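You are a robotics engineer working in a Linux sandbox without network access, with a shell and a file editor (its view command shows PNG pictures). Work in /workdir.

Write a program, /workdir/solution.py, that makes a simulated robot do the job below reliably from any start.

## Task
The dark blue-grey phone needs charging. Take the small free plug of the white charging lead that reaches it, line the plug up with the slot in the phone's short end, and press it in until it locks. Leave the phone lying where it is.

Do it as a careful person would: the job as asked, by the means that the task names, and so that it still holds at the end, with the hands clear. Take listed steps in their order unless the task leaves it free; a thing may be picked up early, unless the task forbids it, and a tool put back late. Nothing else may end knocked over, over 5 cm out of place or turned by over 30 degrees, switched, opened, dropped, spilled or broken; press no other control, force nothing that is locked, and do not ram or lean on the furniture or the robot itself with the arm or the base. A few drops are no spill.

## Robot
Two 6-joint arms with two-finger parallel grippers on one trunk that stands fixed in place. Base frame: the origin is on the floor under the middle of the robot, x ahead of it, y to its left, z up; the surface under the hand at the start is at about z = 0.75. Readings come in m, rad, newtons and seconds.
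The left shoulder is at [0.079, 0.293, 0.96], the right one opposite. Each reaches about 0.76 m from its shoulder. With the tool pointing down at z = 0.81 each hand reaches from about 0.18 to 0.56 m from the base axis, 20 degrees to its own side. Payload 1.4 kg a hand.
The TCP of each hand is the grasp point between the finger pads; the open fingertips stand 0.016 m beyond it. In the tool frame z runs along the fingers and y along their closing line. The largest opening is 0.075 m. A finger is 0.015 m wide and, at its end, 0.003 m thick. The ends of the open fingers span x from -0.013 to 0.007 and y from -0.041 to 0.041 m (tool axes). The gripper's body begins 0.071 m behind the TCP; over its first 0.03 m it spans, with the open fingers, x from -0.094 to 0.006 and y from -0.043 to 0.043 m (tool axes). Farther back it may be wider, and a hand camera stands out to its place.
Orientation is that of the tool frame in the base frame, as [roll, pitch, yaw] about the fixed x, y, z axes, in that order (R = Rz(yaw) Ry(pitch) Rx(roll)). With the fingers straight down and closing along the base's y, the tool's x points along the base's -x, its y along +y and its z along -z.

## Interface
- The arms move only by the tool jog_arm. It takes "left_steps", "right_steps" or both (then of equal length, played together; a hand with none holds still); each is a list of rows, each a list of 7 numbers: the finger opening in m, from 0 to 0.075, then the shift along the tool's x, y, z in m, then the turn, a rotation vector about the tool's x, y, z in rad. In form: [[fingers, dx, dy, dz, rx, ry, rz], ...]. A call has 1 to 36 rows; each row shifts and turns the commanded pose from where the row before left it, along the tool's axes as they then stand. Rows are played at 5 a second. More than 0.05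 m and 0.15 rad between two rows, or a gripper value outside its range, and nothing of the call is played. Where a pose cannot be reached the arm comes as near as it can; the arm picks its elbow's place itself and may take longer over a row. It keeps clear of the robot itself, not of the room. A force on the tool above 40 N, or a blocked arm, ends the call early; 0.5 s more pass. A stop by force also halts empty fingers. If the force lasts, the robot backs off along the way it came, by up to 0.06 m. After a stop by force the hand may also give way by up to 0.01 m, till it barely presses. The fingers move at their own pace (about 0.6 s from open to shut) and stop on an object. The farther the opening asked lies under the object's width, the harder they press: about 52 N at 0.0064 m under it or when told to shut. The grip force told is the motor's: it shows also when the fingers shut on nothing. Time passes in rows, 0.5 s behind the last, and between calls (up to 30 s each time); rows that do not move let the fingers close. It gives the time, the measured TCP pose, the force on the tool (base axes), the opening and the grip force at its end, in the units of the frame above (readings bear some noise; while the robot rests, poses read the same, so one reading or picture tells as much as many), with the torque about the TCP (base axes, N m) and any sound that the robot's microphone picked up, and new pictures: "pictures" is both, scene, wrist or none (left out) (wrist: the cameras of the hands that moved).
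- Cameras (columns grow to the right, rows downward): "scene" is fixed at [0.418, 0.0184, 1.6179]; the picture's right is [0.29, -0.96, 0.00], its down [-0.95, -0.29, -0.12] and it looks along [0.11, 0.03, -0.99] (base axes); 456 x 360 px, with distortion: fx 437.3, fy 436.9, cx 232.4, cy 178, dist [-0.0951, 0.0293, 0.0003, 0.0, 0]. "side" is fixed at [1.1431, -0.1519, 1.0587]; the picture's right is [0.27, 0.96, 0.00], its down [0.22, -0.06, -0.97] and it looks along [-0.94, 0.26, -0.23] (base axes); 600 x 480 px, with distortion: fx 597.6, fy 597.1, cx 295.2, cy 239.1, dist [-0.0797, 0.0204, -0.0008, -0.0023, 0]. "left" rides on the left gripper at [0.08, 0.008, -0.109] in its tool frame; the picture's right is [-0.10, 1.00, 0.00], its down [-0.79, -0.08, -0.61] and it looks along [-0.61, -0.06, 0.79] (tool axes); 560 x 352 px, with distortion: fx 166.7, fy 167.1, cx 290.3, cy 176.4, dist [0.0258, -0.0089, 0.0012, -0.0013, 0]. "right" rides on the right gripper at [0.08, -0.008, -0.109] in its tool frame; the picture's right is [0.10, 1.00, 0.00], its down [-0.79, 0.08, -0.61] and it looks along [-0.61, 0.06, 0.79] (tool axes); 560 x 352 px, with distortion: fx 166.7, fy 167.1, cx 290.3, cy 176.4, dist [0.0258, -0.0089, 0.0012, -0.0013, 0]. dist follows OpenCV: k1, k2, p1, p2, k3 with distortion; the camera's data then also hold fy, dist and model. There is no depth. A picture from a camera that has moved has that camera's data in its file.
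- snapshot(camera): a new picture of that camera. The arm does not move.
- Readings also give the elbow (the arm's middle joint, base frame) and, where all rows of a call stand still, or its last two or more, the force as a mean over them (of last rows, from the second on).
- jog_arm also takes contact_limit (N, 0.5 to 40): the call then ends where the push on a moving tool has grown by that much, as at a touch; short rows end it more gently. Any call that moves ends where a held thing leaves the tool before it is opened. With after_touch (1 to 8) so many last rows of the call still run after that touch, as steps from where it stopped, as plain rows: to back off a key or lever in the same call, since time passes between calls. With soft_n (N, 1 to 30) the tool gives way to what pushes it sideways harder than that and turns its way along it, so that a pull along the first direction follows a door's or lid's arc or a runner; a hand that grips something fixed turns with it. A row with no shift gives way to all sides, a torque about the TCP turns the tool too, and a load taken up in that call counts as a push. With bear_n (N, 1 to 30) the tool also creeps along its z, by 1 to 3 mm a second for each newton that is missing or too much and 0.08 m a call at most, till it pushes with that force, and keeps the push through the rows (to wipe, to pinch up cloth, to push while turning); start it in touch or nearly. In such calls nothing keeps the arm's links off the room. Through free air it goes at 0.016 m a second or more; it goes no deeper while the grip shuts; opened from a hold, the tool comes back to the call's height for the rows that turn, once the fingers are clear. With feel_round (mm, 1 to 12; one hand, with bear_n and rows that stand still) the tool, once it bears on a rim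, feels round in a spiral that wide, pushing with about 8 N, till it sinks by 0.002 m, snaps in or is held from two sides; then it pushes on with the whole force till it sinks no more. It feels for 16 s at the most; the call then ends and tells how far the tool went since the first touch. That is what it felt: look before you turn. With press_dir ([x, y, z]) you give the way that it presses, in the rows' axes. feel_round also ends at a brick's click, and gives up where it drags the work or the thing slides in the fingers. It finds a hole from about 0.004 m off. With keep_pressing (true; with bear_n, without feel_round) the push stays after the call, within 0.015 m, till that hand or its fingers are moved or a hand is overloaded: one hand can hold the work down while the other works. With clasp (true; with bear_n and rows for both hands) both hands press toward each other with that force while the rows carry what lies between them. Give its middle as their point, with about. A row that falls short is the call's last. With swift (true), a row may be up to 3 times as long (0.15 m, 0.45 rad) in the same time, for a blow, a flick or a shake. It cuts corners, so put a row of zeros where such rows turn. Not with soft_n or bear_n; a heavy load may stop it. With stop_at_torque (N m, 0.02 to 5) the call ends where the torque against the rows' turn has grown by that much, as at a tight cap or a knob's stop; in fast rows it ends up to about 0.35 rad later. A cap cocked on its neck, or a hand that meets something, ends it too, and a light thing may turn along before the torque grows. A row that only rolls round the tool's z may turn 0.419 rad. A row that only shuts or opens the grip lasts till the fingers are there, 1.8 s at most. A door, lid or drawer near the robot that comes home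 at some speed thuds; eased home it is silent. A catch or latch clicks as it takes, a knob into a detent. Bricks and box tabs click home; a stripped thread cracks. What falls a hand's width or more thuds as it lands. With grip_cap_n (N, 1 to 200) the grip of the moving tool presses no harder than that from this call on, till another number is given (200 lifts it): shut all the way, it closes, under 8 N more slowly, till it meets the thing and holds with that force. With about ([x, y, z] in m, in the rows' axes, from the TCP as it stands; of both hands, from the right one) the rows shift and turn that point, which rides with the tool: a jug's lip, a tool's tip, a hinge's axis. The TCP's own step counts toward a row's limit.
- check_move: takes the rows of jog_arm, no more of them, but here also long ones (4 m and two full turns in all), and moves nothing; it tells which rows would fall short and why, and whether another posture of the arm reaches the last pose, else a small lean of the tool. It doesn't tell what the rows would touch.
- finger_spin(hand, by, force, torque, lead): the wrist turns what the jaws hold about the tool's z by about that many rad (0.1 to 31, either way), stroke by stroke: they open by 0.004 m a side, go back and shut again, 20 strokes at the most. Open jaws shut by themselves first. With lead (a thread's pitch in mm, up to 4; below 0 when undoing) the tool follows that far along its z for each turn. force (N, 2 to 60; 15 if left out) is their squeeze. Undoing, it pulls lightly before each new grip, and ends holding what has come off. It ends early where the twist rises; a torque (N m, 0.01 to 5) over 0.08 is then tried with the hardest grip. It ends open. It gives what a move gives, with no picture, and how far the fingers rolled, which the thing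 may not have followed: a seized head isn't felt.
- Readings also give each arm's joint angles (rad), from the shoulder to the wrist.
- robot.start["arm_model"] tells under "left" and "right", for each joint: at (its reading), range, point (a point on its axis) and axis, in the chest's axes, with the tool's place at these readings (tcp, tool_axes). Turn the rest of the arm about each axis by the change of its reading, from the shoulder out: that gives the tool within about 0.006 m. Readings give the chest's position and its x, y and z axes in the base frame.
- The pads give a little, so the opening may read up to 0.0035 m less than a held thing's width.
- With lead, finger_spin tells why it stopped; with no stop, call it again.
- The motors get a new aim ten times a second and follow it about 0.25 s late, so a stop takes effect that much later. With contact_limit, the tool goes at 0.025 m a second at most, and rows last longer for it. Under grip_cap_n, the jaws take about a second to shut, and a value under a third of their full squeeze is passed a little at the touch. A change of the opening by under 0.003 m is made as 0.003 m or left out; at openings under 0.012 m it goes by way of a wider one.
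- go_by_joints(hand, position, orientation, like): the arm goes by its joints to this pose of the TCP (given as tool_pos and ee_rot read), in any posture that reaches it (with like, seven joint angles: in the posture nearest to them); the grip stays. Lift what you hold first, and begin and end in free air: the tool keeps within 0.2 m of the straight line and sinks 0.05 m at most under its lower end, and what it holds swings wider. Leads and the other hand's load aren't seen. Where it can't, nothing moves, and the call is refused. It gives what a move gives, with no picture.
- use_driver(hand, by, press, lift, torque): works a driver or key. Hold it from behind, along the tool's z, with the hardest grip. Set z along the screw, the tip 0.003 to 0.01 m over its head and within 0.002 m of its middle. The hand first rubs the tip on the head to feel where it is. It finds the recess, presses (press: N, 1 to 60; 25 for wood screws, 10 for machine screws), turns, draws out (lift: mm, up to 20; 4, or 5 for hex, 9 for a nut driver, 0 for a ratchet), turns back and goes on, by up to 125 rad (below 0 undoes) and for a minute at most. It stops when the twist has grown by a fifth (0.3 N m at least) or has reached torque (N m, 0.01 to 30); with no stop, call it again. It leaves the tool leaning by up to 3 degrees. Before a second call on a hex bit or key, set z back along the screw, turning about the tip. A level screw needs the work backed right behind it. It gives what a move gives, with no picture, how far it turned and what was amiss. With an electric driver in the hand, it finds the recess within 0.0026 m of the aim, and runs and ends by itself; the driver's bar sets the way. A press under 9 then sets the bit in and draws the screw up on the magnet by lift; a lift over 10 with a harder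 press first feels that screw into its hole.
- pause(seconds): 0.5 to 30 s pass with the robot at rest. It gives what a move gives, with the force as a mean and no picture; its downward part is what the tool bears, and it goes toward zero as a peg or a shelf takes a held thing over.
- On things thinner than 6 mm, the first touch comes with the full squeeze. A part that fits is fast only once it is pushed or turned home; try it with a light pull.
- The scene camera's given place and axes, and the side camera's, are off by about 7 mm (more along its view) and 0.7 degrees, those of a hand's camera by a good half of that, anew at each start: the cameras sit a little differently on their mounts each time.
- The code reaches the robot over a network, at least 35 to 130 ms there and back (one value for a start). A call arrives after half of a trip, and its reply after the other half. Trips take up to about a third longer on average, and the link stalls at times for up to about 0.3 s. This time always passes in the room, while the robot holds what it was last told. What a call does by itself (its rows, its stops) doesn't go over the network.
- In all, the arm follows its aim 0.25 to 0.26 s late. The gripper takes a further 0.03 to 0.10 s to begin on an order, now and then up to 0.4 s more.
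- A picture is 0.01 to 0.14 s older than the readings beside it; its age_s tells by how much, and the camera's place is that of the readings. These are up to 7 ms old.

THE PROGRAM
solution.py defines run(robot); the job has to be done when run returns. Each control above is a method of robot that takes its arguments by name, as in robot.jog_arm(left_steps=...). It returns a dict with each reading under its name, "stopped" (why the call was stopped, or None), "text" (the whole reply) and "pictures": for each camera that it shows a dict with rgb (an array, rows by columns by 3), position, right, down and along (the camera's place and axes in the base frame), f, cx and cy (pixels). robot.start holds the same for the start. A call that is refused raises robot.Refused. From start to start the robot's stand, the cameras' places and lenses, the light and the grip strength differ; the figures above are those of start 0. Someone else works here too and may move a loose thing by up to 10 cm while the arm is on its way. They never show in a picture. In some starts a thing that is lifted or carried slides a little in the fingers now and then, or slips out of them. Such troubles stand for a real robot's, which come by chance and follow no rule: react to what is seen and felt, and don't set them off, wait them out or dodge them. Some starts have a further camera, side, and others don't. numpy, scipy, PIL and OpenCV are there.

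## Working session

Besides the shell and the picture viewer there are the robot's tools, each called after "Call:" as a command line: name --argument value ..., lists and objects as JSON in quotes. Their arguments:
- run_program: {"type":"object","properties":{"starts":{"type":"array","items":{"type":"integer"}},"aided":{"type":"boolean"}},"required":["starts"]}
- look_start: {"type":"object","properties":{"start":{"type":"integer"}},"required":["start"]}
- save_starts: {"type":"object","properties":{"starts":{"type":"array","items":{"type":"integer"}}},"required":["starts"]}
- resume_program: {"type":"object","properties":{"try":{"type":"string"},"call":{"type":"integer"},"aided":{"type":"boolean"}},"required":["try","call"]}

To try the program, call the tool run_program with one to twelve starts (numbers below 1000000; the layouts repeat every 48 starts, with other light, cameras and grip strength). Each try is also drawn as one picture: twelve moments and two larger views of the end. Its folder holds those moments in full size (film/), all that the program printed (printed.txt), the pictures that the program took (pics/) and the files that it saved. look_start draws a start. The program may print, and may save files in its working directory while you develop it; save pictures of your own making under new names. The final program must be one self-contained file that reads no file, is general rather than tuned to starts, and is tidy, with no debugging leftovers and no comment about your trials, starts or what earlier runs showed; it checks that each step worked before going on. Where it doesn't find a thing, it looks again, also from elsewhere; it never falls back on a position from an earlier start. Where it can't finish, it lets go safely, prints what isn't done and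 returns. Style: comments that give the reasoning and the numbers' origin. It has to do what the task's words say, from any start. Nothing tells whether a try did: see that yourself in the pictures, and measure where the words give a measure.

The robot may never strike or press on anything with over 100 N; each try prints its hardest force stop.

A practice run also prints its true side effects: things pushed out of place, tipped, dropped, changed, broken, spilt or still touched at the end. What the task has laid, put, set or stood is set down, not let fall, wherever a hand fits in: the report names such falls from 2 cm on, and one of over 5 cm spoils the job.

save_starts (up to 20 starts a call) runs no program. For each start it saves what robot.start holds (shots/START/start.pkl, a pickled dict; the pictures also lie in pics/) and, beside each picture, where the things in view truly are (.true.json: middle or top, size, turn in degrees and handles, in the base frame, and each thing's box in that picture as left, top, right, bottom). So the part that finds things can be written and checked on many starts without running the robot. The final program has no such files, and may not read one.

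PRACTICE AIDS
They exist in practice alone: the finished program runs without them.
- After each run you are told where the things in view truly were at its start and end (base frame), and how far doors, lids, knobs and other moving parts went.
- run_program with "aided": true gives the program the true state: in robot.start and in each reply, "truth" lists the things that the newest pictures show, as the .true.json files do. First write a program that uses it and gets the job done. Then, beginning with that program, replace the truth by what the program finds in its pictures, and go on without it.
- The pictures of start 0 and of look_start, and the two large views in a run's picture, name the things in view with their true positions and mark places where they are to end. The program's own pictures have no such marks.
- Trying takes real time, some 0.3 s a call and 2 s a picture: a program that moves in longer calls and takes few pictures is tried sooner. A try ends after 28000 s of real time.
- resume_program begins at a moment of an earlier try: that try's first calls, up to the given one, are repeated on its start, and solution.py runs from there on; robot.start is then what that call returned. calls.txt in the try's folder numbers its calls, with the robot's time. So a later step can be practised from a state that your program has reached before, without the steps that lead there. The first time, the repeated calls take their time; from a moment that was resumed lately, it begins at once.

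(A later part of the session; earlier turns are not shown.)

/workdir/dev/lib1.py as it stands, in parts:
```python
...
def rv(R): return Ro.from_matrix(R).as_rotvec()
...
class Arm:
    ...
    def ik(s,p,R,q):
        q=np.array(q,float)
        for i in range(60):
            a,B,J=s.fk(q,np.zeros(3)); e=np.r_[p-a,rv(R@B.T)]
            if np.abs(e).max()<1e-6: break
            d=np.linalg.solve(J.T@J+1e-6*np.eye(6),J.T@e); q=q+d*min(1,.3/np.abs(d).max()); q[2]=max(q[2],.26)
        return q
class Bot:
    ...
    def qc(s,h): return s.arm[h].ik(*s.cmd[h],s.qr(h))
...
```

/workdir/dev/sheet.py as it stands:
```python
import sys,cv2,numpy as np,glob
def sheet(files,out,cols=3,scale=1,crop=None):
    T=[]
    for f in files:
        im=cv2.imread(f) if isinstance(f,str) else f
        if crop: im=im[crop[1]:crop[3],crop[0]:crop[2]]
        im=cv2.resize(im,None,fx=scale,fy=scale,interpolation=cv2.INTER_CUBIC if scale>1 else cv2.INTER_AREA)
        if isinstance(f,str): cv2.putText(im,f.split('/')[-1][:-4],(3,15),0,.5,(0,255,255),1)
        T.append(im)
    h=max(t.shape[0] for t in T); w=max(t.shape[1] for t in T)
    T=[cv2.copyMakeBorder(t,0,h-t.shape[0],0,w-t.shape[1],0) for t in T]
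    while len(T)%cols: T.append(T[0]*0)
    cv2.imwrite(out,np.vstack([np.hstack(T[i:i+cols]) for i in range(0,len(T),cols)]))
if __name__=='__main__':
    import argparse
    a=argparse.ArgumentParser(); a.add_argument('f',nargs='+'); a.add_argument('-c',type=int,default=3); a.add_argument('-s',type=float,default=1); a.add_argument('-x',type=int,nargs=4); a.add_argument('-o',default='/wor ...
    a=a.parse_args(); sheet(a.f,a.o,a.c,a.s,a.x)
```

View /workdir/view/a.png

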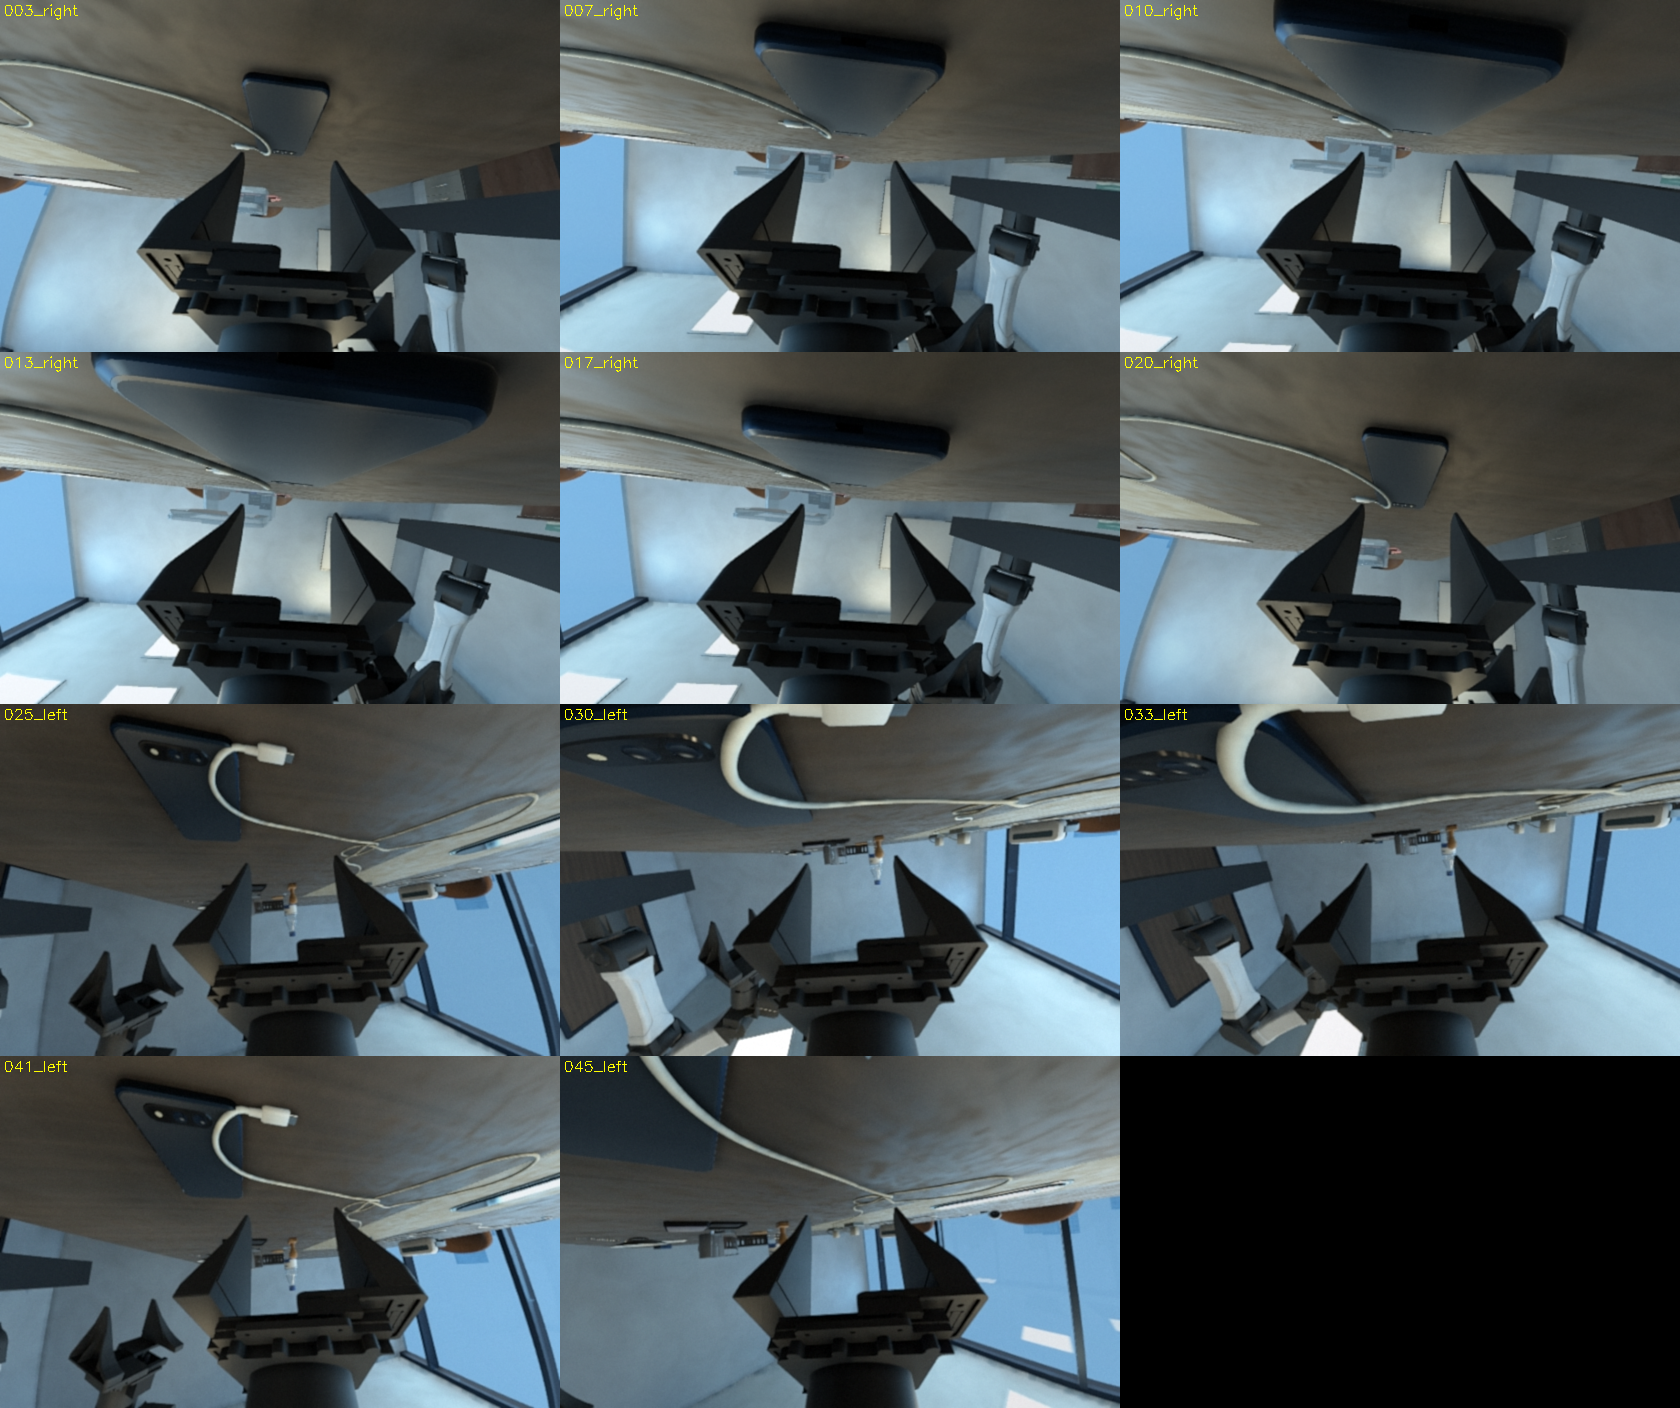

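```bash
cd /workdir; grep -l feel_round dev/*.py runs/*/solution.py; grep -n "feel_round\|keep_pressing" dev/*.py | cut -c1-220; for r in $(grep -l feel_round runs/*/solution.py); do d=$(dirname $r); echo "== $d"; cut -c1-260 $d/printed.txt | tail -25; done
```

```text
dev/e10.py
dev/e4.py
runs/007_start9/solution.py
runs/014_start9/solution.py
dev/e10.py:17:            r=b.play('right',[b.cmd['right']]*10,bear_n=16,feel_round=3,press_dir=[float(x) for x in R.T@[0,1.,0]],pictures='wrist'); b.rep('left'); tp(r)
dev/e3.py:20:        r=b.call('jog_arm',left_steps=[[.035,0,0,0,0,0,0]]*15,bear_n=20,keep_pressing=True,press_dir=list(RL.T@[0,0,-1.]),pictures='wrist'); b.rep('left'); extra(r); tp(r)
dev/e4.py:15:        r=b.call('jog_arm',right_steps=[[0,0,0,0,0,0,0]]*10,bear_n=15,feel_round=4,press_dir=[float(x) for x in R.T@[0,1.,0]],pictures='wrist'); b.rep('right'); b.rep('left'); extra(r); tp(r)
== runs/007_start9
1 l t 82.6 p [0.5267 0.0511 0.83  ] e [1.5 1.4 5. ] rot [3.141, 0.619, 2.807] dq [ -2. -10.  -0.   3.   9.  10.] F [-7.4, 4.8, 0.6] w 0.0119
2 l t 84.6 p [0.5298 0.0485 0.7744] e [ 4.6 -1.2 11.4] rot [-3.14, 0.63, 2.801] dq [ -1. -19.  -7.   8.   5.   4.] F [0.9, -0.9, 2.8] w 0.0119
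3 l t 88.2 p [0.5335 0.0471 0.7756] e [102.8 -41.   90.8] rot [-3.141, 0.651, 2.801] dq [ -12. -127.  -71. -223.   55.  -11.] F [0.4, 0.3, 0.9] w 0.0119
   STOP stopped in row 12 (left hand): the arm was blocked (hand on something outside); the commanded pose is now the measured one
       plug [0.533, -0.1, 0.758] 1.0 92 [0.755, 0.762]      phone [0.53, 0.013, 0.754] 180.0 90 [0.75, 0.759]
4 r t 89.4 p [ 0.5311 -0.0952  0.7725] e [ 4.2 -5.2  6.3] rot [-3.134, 0.719, -1.595] dq [ -7.  -8. -16.  22.  16.   1.] F [9.2, 0.1, -0.1] w 0.0107
       plug [0.533, -0.097, 0.754] -1.0 93 [0.75, 0.758]      phone [0.53, 0.013, 0.754] 180.0 90 [0.75, 0.759]
5 r t 90.4 p [ 0.5308 -0.0933  0.772 ] e [  3.9 -11.3   5.8] rot [-3.139, 0.716, -1.611] dq [-18. -16.  -0.  18.  18.   2.] F [2.6, -3.1, 1.9] w 0.0107
       plug [0.533, -0.096, 0.753] -2.0 93 [0.749, 0.757]      phone [0.53, 0.013, 0.754] 180.0 90 [0.75, 0.759]
6 r t 91.5 p [ 0.5264 -0.0757  0.7739] e [-0.5 -1.7  7.7] rot [-3.14, 0.719, -1.59] dq [  1. -19.  -2.  24.  14.   0.] F [-6.6, -1.4, 1.3] w 0.0107
       plug [0.528, -0.077, 0.755] 0.0 93 [0.751, 0.759]      phone [0.53, 0.013, 0.754] 180.0 90 [0.75, 0.759]
7 r t 105.7 p [ 0.5314 -0.0154  0.7736] e [ 4.5 58.6  7.4] rot [3.117, 0.702, -1.653] dq [ 115.   73. -178.   21.   72.  187.] F [1.8, -4.1, 2.8] w 0.0107
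7 l t 105.7 p [0.534  0.0574 0.7743] e [103.3 -30.7  89.5] rot [3.131, 0.636, 2.826] dq [ -25. -129.  -68. -205.   71.    0.] F [0.4, 1.9, 1.6] w 0.0116
   TXT ['the right tool went since the first touch: [0.0012, 0.0036, 0.0]', 'stops so far: 1'] ['stopped', 'text', 't', 'the right tool went since the first touch', 'stops so far', 'truth', 'pictures']
       plug [0.534, -0.021, 0.754] -3.0 92 [0.75, 0.757]      phone [0.534, 0.069, 0.754] -178.0 90 [0.75, 0.759]
       plug [0.534, -0.021, 0.754] -3.0 92 [0.75, 0.757]      phone [0.534, 0.069, 0.754] -178.0 90 [0.75, 0.759]
== runs/014_start9
1 l t 84.2 p [0.5301 0.069  0.8274] e [0.7 4.  3.2] rot [3.129, 0.729, 1.662] dq [ -5. -18.  20. -12.   9.   5.] F [-6.9, 2.1, 0.5] w 0.0119
2 l t 86.2 p [0.5332 0.0657 0.7741] e [ 3.8  0.7 11.9] rot [3.124, 0.733, 1.655] dq [ -2. -23.  -5.  13.   7.   6.] F [0.2, 0.3, 4.8] w 0.0119
3 l t 88.8 p [0.5305 0.0661 0.7708] e [ 59.8 -15.1  69. ] rot [3.133, 0.724, 1.659] dq [ -27. -107.  -54.  -72.  -48.   -5.] F [-1.8, 4.8, 17.5] w 0.0116
  settled 14 [-0.4  0.1  0.1  2.2  0.4  2.1]
  settled 7 [ 0.1  0.2 -0.2  3.2 -2.9  1.5]
       plug [0.531, -0.079, 0.754] 0.0 90 [0.751, 0.757]      phone [0.53, 0.012, 0.754] -180.0 90 [0.75, 0.759]
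25 r t 106.3 p [ 0.5293 -0.0762  0.7725] e [ 2.  -1.1  3.7] rot [3.138, 0.66, -1.592] dq [-2. -6. -5.  5.  4.  3.] F [3.1, -0.1, 1.1] w 0.0107
26 r t 124.9 p [ 0.5285 -0.0653  0.7753] e [1.2 9.8 6.5] rot [3.08, 0.469, -1.719] dq [  71.   81. -231.  196.  189.  153.] F [-12.6, -14.5, 0.8] w 0.0107
   TXT the right tool went since the first touch: [0.0001, 0.0032, 0.0024]
26 l t 124.9 p [0.5302 0.0655 0.7709] e [ 59.5 -15.7  69.1] rot [3.136, 0.728, 1.659] dq [ -27. -106.  -56.  -71.  -53.   -6.] F [-1.0, 4.9, 17.9] w 0.0116
       plug [0.53, -0.077, 0.757] -6.0 79 [0.751, 0.764]      phone [0.53, 0.012, 0.754] -180.0 90 [0.75, 0.759]
27 r t 141.7 p [ 0.5286 -0.0608  0.7746] e [ 1.3 14.3  5.8] rot [3.126, 0.438, -1.728] dq [  96.   56. -181.  135.  248.  198.] F [4.2, -10.6, 8.7] w 0.0107
   TXT the right tool went since the first touch: [0.0002, 0.0029, 0.0005]
27 l t 141.7 p [0.5307 0.0673 0.7709] e [ 60.  -13.9  69.1] rot [3.138, 0.725, 1.665] dq [ -30. -106.  -56.  -68.  -51.   -5.] F [-0.5, 4.8, 18.1] w 0.0116
       plug [0.531, -0.075, 0.758] -8.0 77 [0.751, 0.765]      phone [0.53, 0.014, 0.754] -179.0 90 [0.75, 0.759]
       plug [0.531, -0.075, 0.758] -8.0 77 [0.751, 0.765]      phone [0.53, 0.014, 0.754] -179.0 90 [0.75, 0.759]
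```

```bash
cd /workdir; python3 dev/sheet.py runs/006_start9/pics/0{44,45,47,48,49,50}_right.png runs/006_start9/pics/0{53,54}_left.png runs/025_start9/pics/159_left.png -c 3 -s 1
```

```text
(no output)
```

View /workdir/view/a.png

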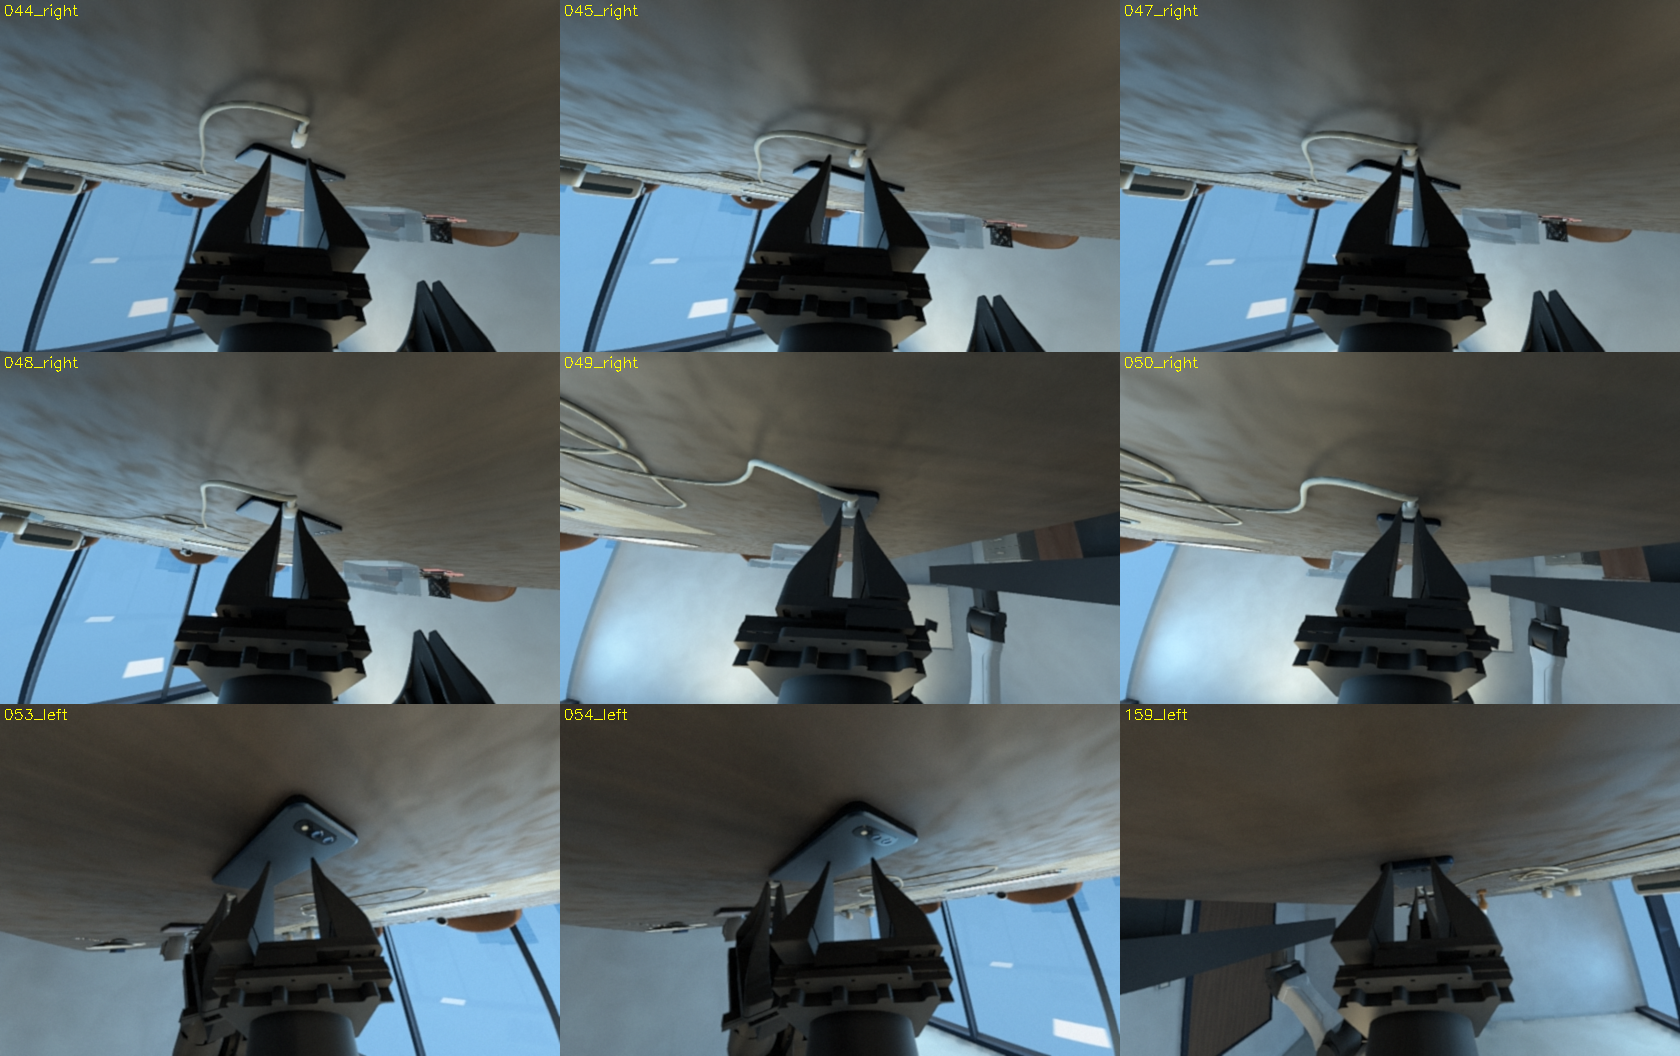

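```bash
cd /workdir; cat > dev/stops.py <<'E'
import pickle,glob,sys,numpy as np
exec(open('dev/lib1.py').read())
for f in sorted(glob.glob('runs/*/log.pkl')):
    L=pickle.load(open(f,'rb'))
    st=pickle.load(open('shots/9/start.pkl','rb')); A={h:Arm(st,h) for h in('left','right')}
    def err(r,cmd,h):
        p=np.array(r[h+'_tool_pos']); R=Ro.from_euler('xyz',r[h+'_ee_rot']).as_matrix(); q0=np.array(r[h+'_joint angles'])[A[h].k]
        q=A[h].ik(p,R,q0); qc=A[h].ik(*cmd[h],q0)
        return f"{h[0]} e={np.linalg.norm(p-cmd[h][0])*1e3:.0f} rot={np.linalg.norm(rv(R@cmd[h][1].T)):.2f} dq={((q-qc)*1e3).round()} qc={qc.round(2)} F={r[h+'_wrist_force']}"
    for i,(n,k,r) in enumerate(L):
        if i and r.get('stopped') and 'cmd' in r:
            print(f,i,r['stopped'][:90],'dt',round(r['t']-L[i-1][2].get('t',0),1),'rows',[len(v) for kk,v in k.items() if kk.endswith('steps')],[kk for kk in k if not kk.endswith('steps')])
            h='left' if 'left hand' in r['stopped'] else 'right'
            j=i-1
            while 'left_tool_pos' not in L[j][2]: j-=1
            if 'cmd' in L[j][2]: print('    prev',err(L[j][2],L[j][2]['cmd'],h))
            print('    want',err(L[j][2],r['cmd'],h))
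            print('    txt',[l[:150] for l in r['text'].split('\n') if not l.startswith(('left_','right_','chest','t:','left joints','right joints','stop'))])
E
python3 dev/stops.py; cut -c1-200 runs/026_start9/printed.txt
```

```text
runs/020_start9/log.pkl 7 stopped in row 2 (left hand): the arm was blocked (hand on something outside); the command dt 0.9 rows [5, 5] []
    prev l e=98 rot=0.22 dq=[ -73. -118.  -50.  -25.   41.   -6.] qc=[ 0.45  1.11  1.32  0.52  0.88 -0.96] F=[0.2, 12.1, 20.3]
    want l e=98 rot=0.21 dq=[ -76. -118.  -49.  -20.   50.   -7.] qc=[ 0.45  1.11  1.32  0.51  0.87 -0.96] F=[0.2, 12.1, 20.3]
    txt []
runs/021_start9/log.pkl 10 stopped in row 5 (right hand): the arm was blocked (hand on something outside); the comman dt 2.1 rows [5, 5] []
    prev r e=99 rot=0.34 dq=[-95.   3.  25.  80. 283.  -2.] qc=[ 0.45  1.03  1.12  0.62  0.66 -1.14] F=[-2.5, -16.2, 0.8]
    want r e=113 rot=0.40 dq=[-91.  31.  33. 150. 289.   4.] qc=[ 0.44  1.    1.12  0.55  0.66 -1.14] F=[-2.5, -16.2, 0.8]
    txt []
runs/022_start9/log.pkl 19 stopped in row 2 (left hand): the arm was blocked (hand on something outside); the command dt 1.0 rows [5, 5] []
    prev l e=79 rot=0.17 dq=[-62. -98. -32. -22.  40.  -3.] qc=[ 0.44  1.09  1.31  0.5   0.88 -0.97] F=[2.3, 10.1, 15.7]
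    want l e=80 rot=0.17 dq=[-69. -97. -30. -12.  58.  -3.] qc=[ 0.44  1.09  1.31  0.49  0.86 -0.97] F=[2.3, 10.1, 15.7]
    txt []
runs/024_start9/log.pkl 93 stopped in row 2 (left hand): the arm was blocked (hand on something outside); the command dt 0.8 rows [3, 3] []
    prev l e=74 rot=0.15 dq=[-67. -91. -43.  31.  66.  -2.] qc=[ 0.4   1.06  1.34  0.51  0.85 -1.02] F=[-0.8, 11.7, 16.7]
    want l e=75 rot=0.16 dq=[-73. -90. -42.  39.  83.  -2.] qc=[ 0.41  1.06  1.34  0.5   0.84 -1.02] F=[-0.8, 11.7, 16.7]
    txt []
runs/025_start9/log.pkl 19 stopped in row 3 (right hand): the arm was blocked (hand on something outside); the comman dt 1.8 rows [3, 3] []
    prev r e=111 rot=0.38 dq=[-107.   13.   28.  154.  274.   -2.] qc=[ 0.46  0.97  1.2   0.49  0.68 -1.09] F=[-6.0, -20.3, 0.3]
    want r e=126 rot=0.43 dq=[-121.   17.   34.  169.  305.   -6.] qc=[ 0.48  0.97  1.19  0.48  0.65 -1.08] F=[-6.0, -20.3, 0.3]
    txt []
runs/026_start9/log.pkl 29 stopped in row 1 (right hand): the arm was blocked (hand on something outside); the comman dt 0.7 rows [6] []
    prev r e=6 rot=0.04 dq=[  5. -15.  -6.  39.  37.  -3.] qc=[ 0.1   0.75  1.8   0.5   0.88 -1.44] F=[0.3, 1.9, 36.0]
    want r e=33 rot=0.08 dq=[-26. -49. -24.   3.  14.   1.] qc=[ 0.13  0.78  1.82  0.54  0.9  -1.44] F=[0.3, 1.9, 36.0]
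    txt []
runs/026_start9/log.pkl 63 stopped in row 3 (right hand): the arm was blocked (hand on something outside); the comman dt 1.1 rows [5] []
    prev r e=87 rot=0.31 dq=[  33.  -84.  -46.  -39. -261.    2.] qc=[ 0.07  0.81  1.87  0.56  1.13 -1.44] F=[4.4, -1.4, 37.8]
    want r e=92 rot=0.33 dq=[  35.  -88.  -50.  -39. -275.    1.] qc=[ 0.07  0.82  1.88  0.56  1.15 -1.44] F=[4.4, -1.4, 37.8]
    txt []
runs/026_start9/log.pkl 91 stopped in row 5 (right hand): the force on the tool passed its limit at 42 N (the reading dt 1.5 rows [5] []
    prev r e=30 rot=0.10 dq=[  13.   40.   43. -107.   89.  -29.] qc=[ 0.1   0.65  1.78  0.63  0.88 -1.44] F=[-5.6, -0.9, 22.6]
    want r e=17 rot=0.10 dq=[ 13. -60.  15.  21.  89. -29.] qc=[ 0.1   0.75  1.8   0.5   0.88 -1.44] F=[-5.6, -0.9, 22.6]
    txt []
runs/026_start9/log.pkl 115 stopped in row 5 (right hand): the arm was blocked (hand on something outside); the comman dt 2.1 rows [5] []
    prev r e=160 rot=0.60 dq=[ -15. -170. -130. -244. -188.  -55.] qc=[ 0.12  0.9   1.92  0.99  1.15 -1.68] F=[13.8, 5.2, 23.8]
    want r e=165 rot=0.62 dq=[ -17. -175. -135. -248. -193.  -57.] qc=[ 0.12  0.91  1.92  1.    1.16 -1.68] F=[13.8, 5.2, 23.8]
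    txt []
runs/026_start9/log.pkl 143 stopped in row 4 (right hand): the force on the tool passed its limit at 43 N (the reading dt 1.2 rows [5] []
    prev r e=37 rot=0.14 dq=[  -7.   59.   44. -111. -134.  -39.] qc=[0.28 0.78 1.47 0.8  1.59 0.28] F=[0.6, -11.5, 31.0]
    want r e=20 rot=0.14 dq=[  -7.  -21.    5.    9. -134.  -39.] qc=[0.28 0.86 1.51 0.68 1.59 0.28] F=[0.6, -11.5, 31.0]
    txt []
DIR [ 0.  0. -1.] 90 40
   33.0 118 0.368 [   0. -155.  -82.  -33. -252.    3.] [1.5, 0.3, 32.6] 1.6
   34.0 122 0.38 [   0. -160.  -85.  -35. -260.    3.] [0.7, 1.4, 32.2] 1.6
   35.0 125 0.389 [   0. -164.  -87.  -34. -267.    3.] [2.0, 0.0, 34.4] 1.6
   STOP stopped in row 1 (right hand): the arm was blocked (hand on something outside); the commanded pose is now the measured one
DIR [ 0.      0.4472 -0.8944] 90 40
   33.0 90 0.217 [ -71. -136.  -68.   -2.   17.    1.] [-1.7, -7.9, 17.8] 1.6
   34.0 92 0.22 [ -74. -139.  -69.    1.   18.    1.] [1.4, -9.7, 18.9] 1.6
   35.0 95 0.228 [ -76. -144.  -71.    0.   19.    1.] [-1.0, -8.6, 20.4] 1.6
DIR [ 0.     -0.3714 -0.9285] 90 40
   STOP stopped in row 3 (right hand): the arm was blocked (hand on something outside); the commanded pose is now the measured one
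   18.0 83 0.294 [  32.  -80.  -45.  -33. -248.    1.] [3.6, -0.8, 37.1] 1.6
   19.0 88 0.311 [  34.  -84.  -47.  -37. -261.    1.] [4.4, -1.4, 37.8] 1.6
   20.0 92 0.327 [  35.  -88.  -50.  -39. -275.    1.] [-0.9, -0.7, 6.5] 1.1
DIR [ 0.3714  0.     -0.9285] 90 40
   33.0 75 0.267 [  17. -115.  -18.  289. -192.   58.] [-15.2, 1.0, 33.6] 1.6
   34.0 76 0.274 [  17. -118.  -18.  300. -193.   60.] [-14.2, 0.6, 34.2] 1.6
   35.0 78 0.282 [  18. -121.  -18.  312. -195.   62.] [-13.9, 0.9, 34.8] 1.6
   STOP stopped in row 5 (right hand): the force on the tool passed its limit at 42 N (the readings are from after the stop); the commanded pose is now the measured one
DIR [-0.3714  0.     -0.9285] 90 40
   STOP stopped in row 5 (right hand): the arm was blocked (hand on something outside); the commanded pose is now the measured one
   33.0 157 0.591 [ -16. -165. -129. -239. -184.  -55.] [13.6, 6.2, 22.5] 1.7
   34.0 160 0.603 [ -16. -170. -132. -242. -188.  -56.] [13.8, 5.2, 23.8] 1.6
   35.0 165 0.62 [ -17. -175. -135. -248. -193.  -57.] [-1.0, 1.1, 5.4] 2.1
DIR [ 0.      0.4472 -0.8944] 90 5
   33.0 111 0.371 [ -69. -123.  -35.  298.  338.    4.] [-2.1, -13.8, 32.8] 1.6
   34.0 114 0.385 [ -71. -126.  -35.  314.  347.    4.] [1.1, -13.7, 34.0] 1.6
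   35.0 117 0.396 [ -73. -130.  -36.  324.  356.    3.] [2.0, -14.2, 34.9] 1.6
   STOP stopped in row 4 (right hand): the force on the tool passed its limit at 43 N (the readings are from after the stop); the commanded pose is now the measured one
DIR [ 0.  0. -1.] 0 5
   33.0 99 0.231 [   0. -148.  -55.  311. -171.   78.] [-1.0, -3.6, 32.3] 1.6
   34.0 104 0.246 [   0. -152.  -55.  334. -173.   82.] [-1.8, -4.0, 33.0] 1.6
   35.0 108 0.259 [   0. -156.  -56.  355. -173.   86.] [-1.3, -5.1, 33.7] 1.6
```

```bash
cd /workdir
python3 - <<'E'
import cv2,numpy as np,sys
sys.path.insert(0,'dev')
from sheet import sheet
def g(f,c,s,gam=.5):
    im=cv2.imread(f)[c[1]:c[3],c[0]:c[2]]
    return cv2.resize((255*(im/255.)**gam).astype(np.uint8),None,fx=s,fy=s,interpolation=cv2.INTER_CUBIC)
p='runs/013_start9/pics/'
sheet([g(p+'003_right.png',(215,55,365,165),5),g(p+'007_right.png',(170,5,420,150),3),g(p+'025_left.png',(95,0,305,145),3.5),g(p+'013_right.png',(80,0,520,140),1.7)],'view/a.png',2)
E
```

```text
(no output)
```

View /workdir/view/a.png

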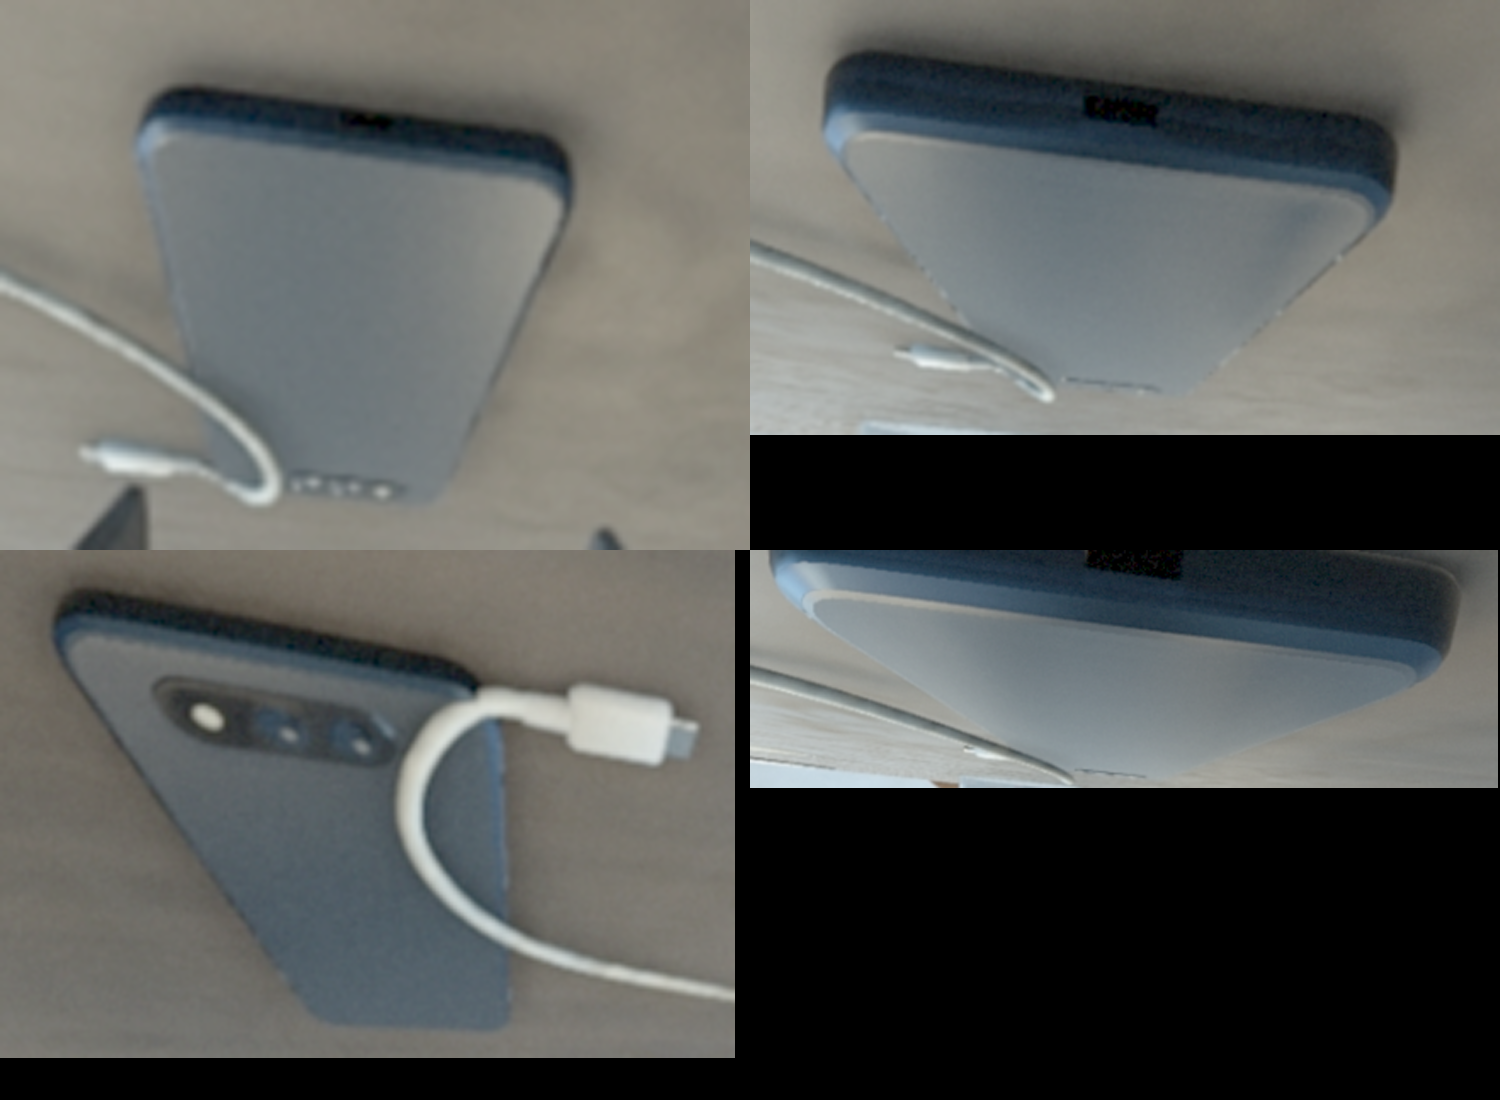

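```bash
cd /workdir; python3 dev/sheet.py $(for i in $(seq 0 19); do echo shots/$i/pics/000_left.png; done) -c 5 -s 0.68 -o view/a.png; python3 dev/sheet.py $(for i in $(seq 0 23); do echo shots/$i/pics/000_scene.png; done) -c 6 -s 0.7 -o view/b.png
```

```text
(no output)
```

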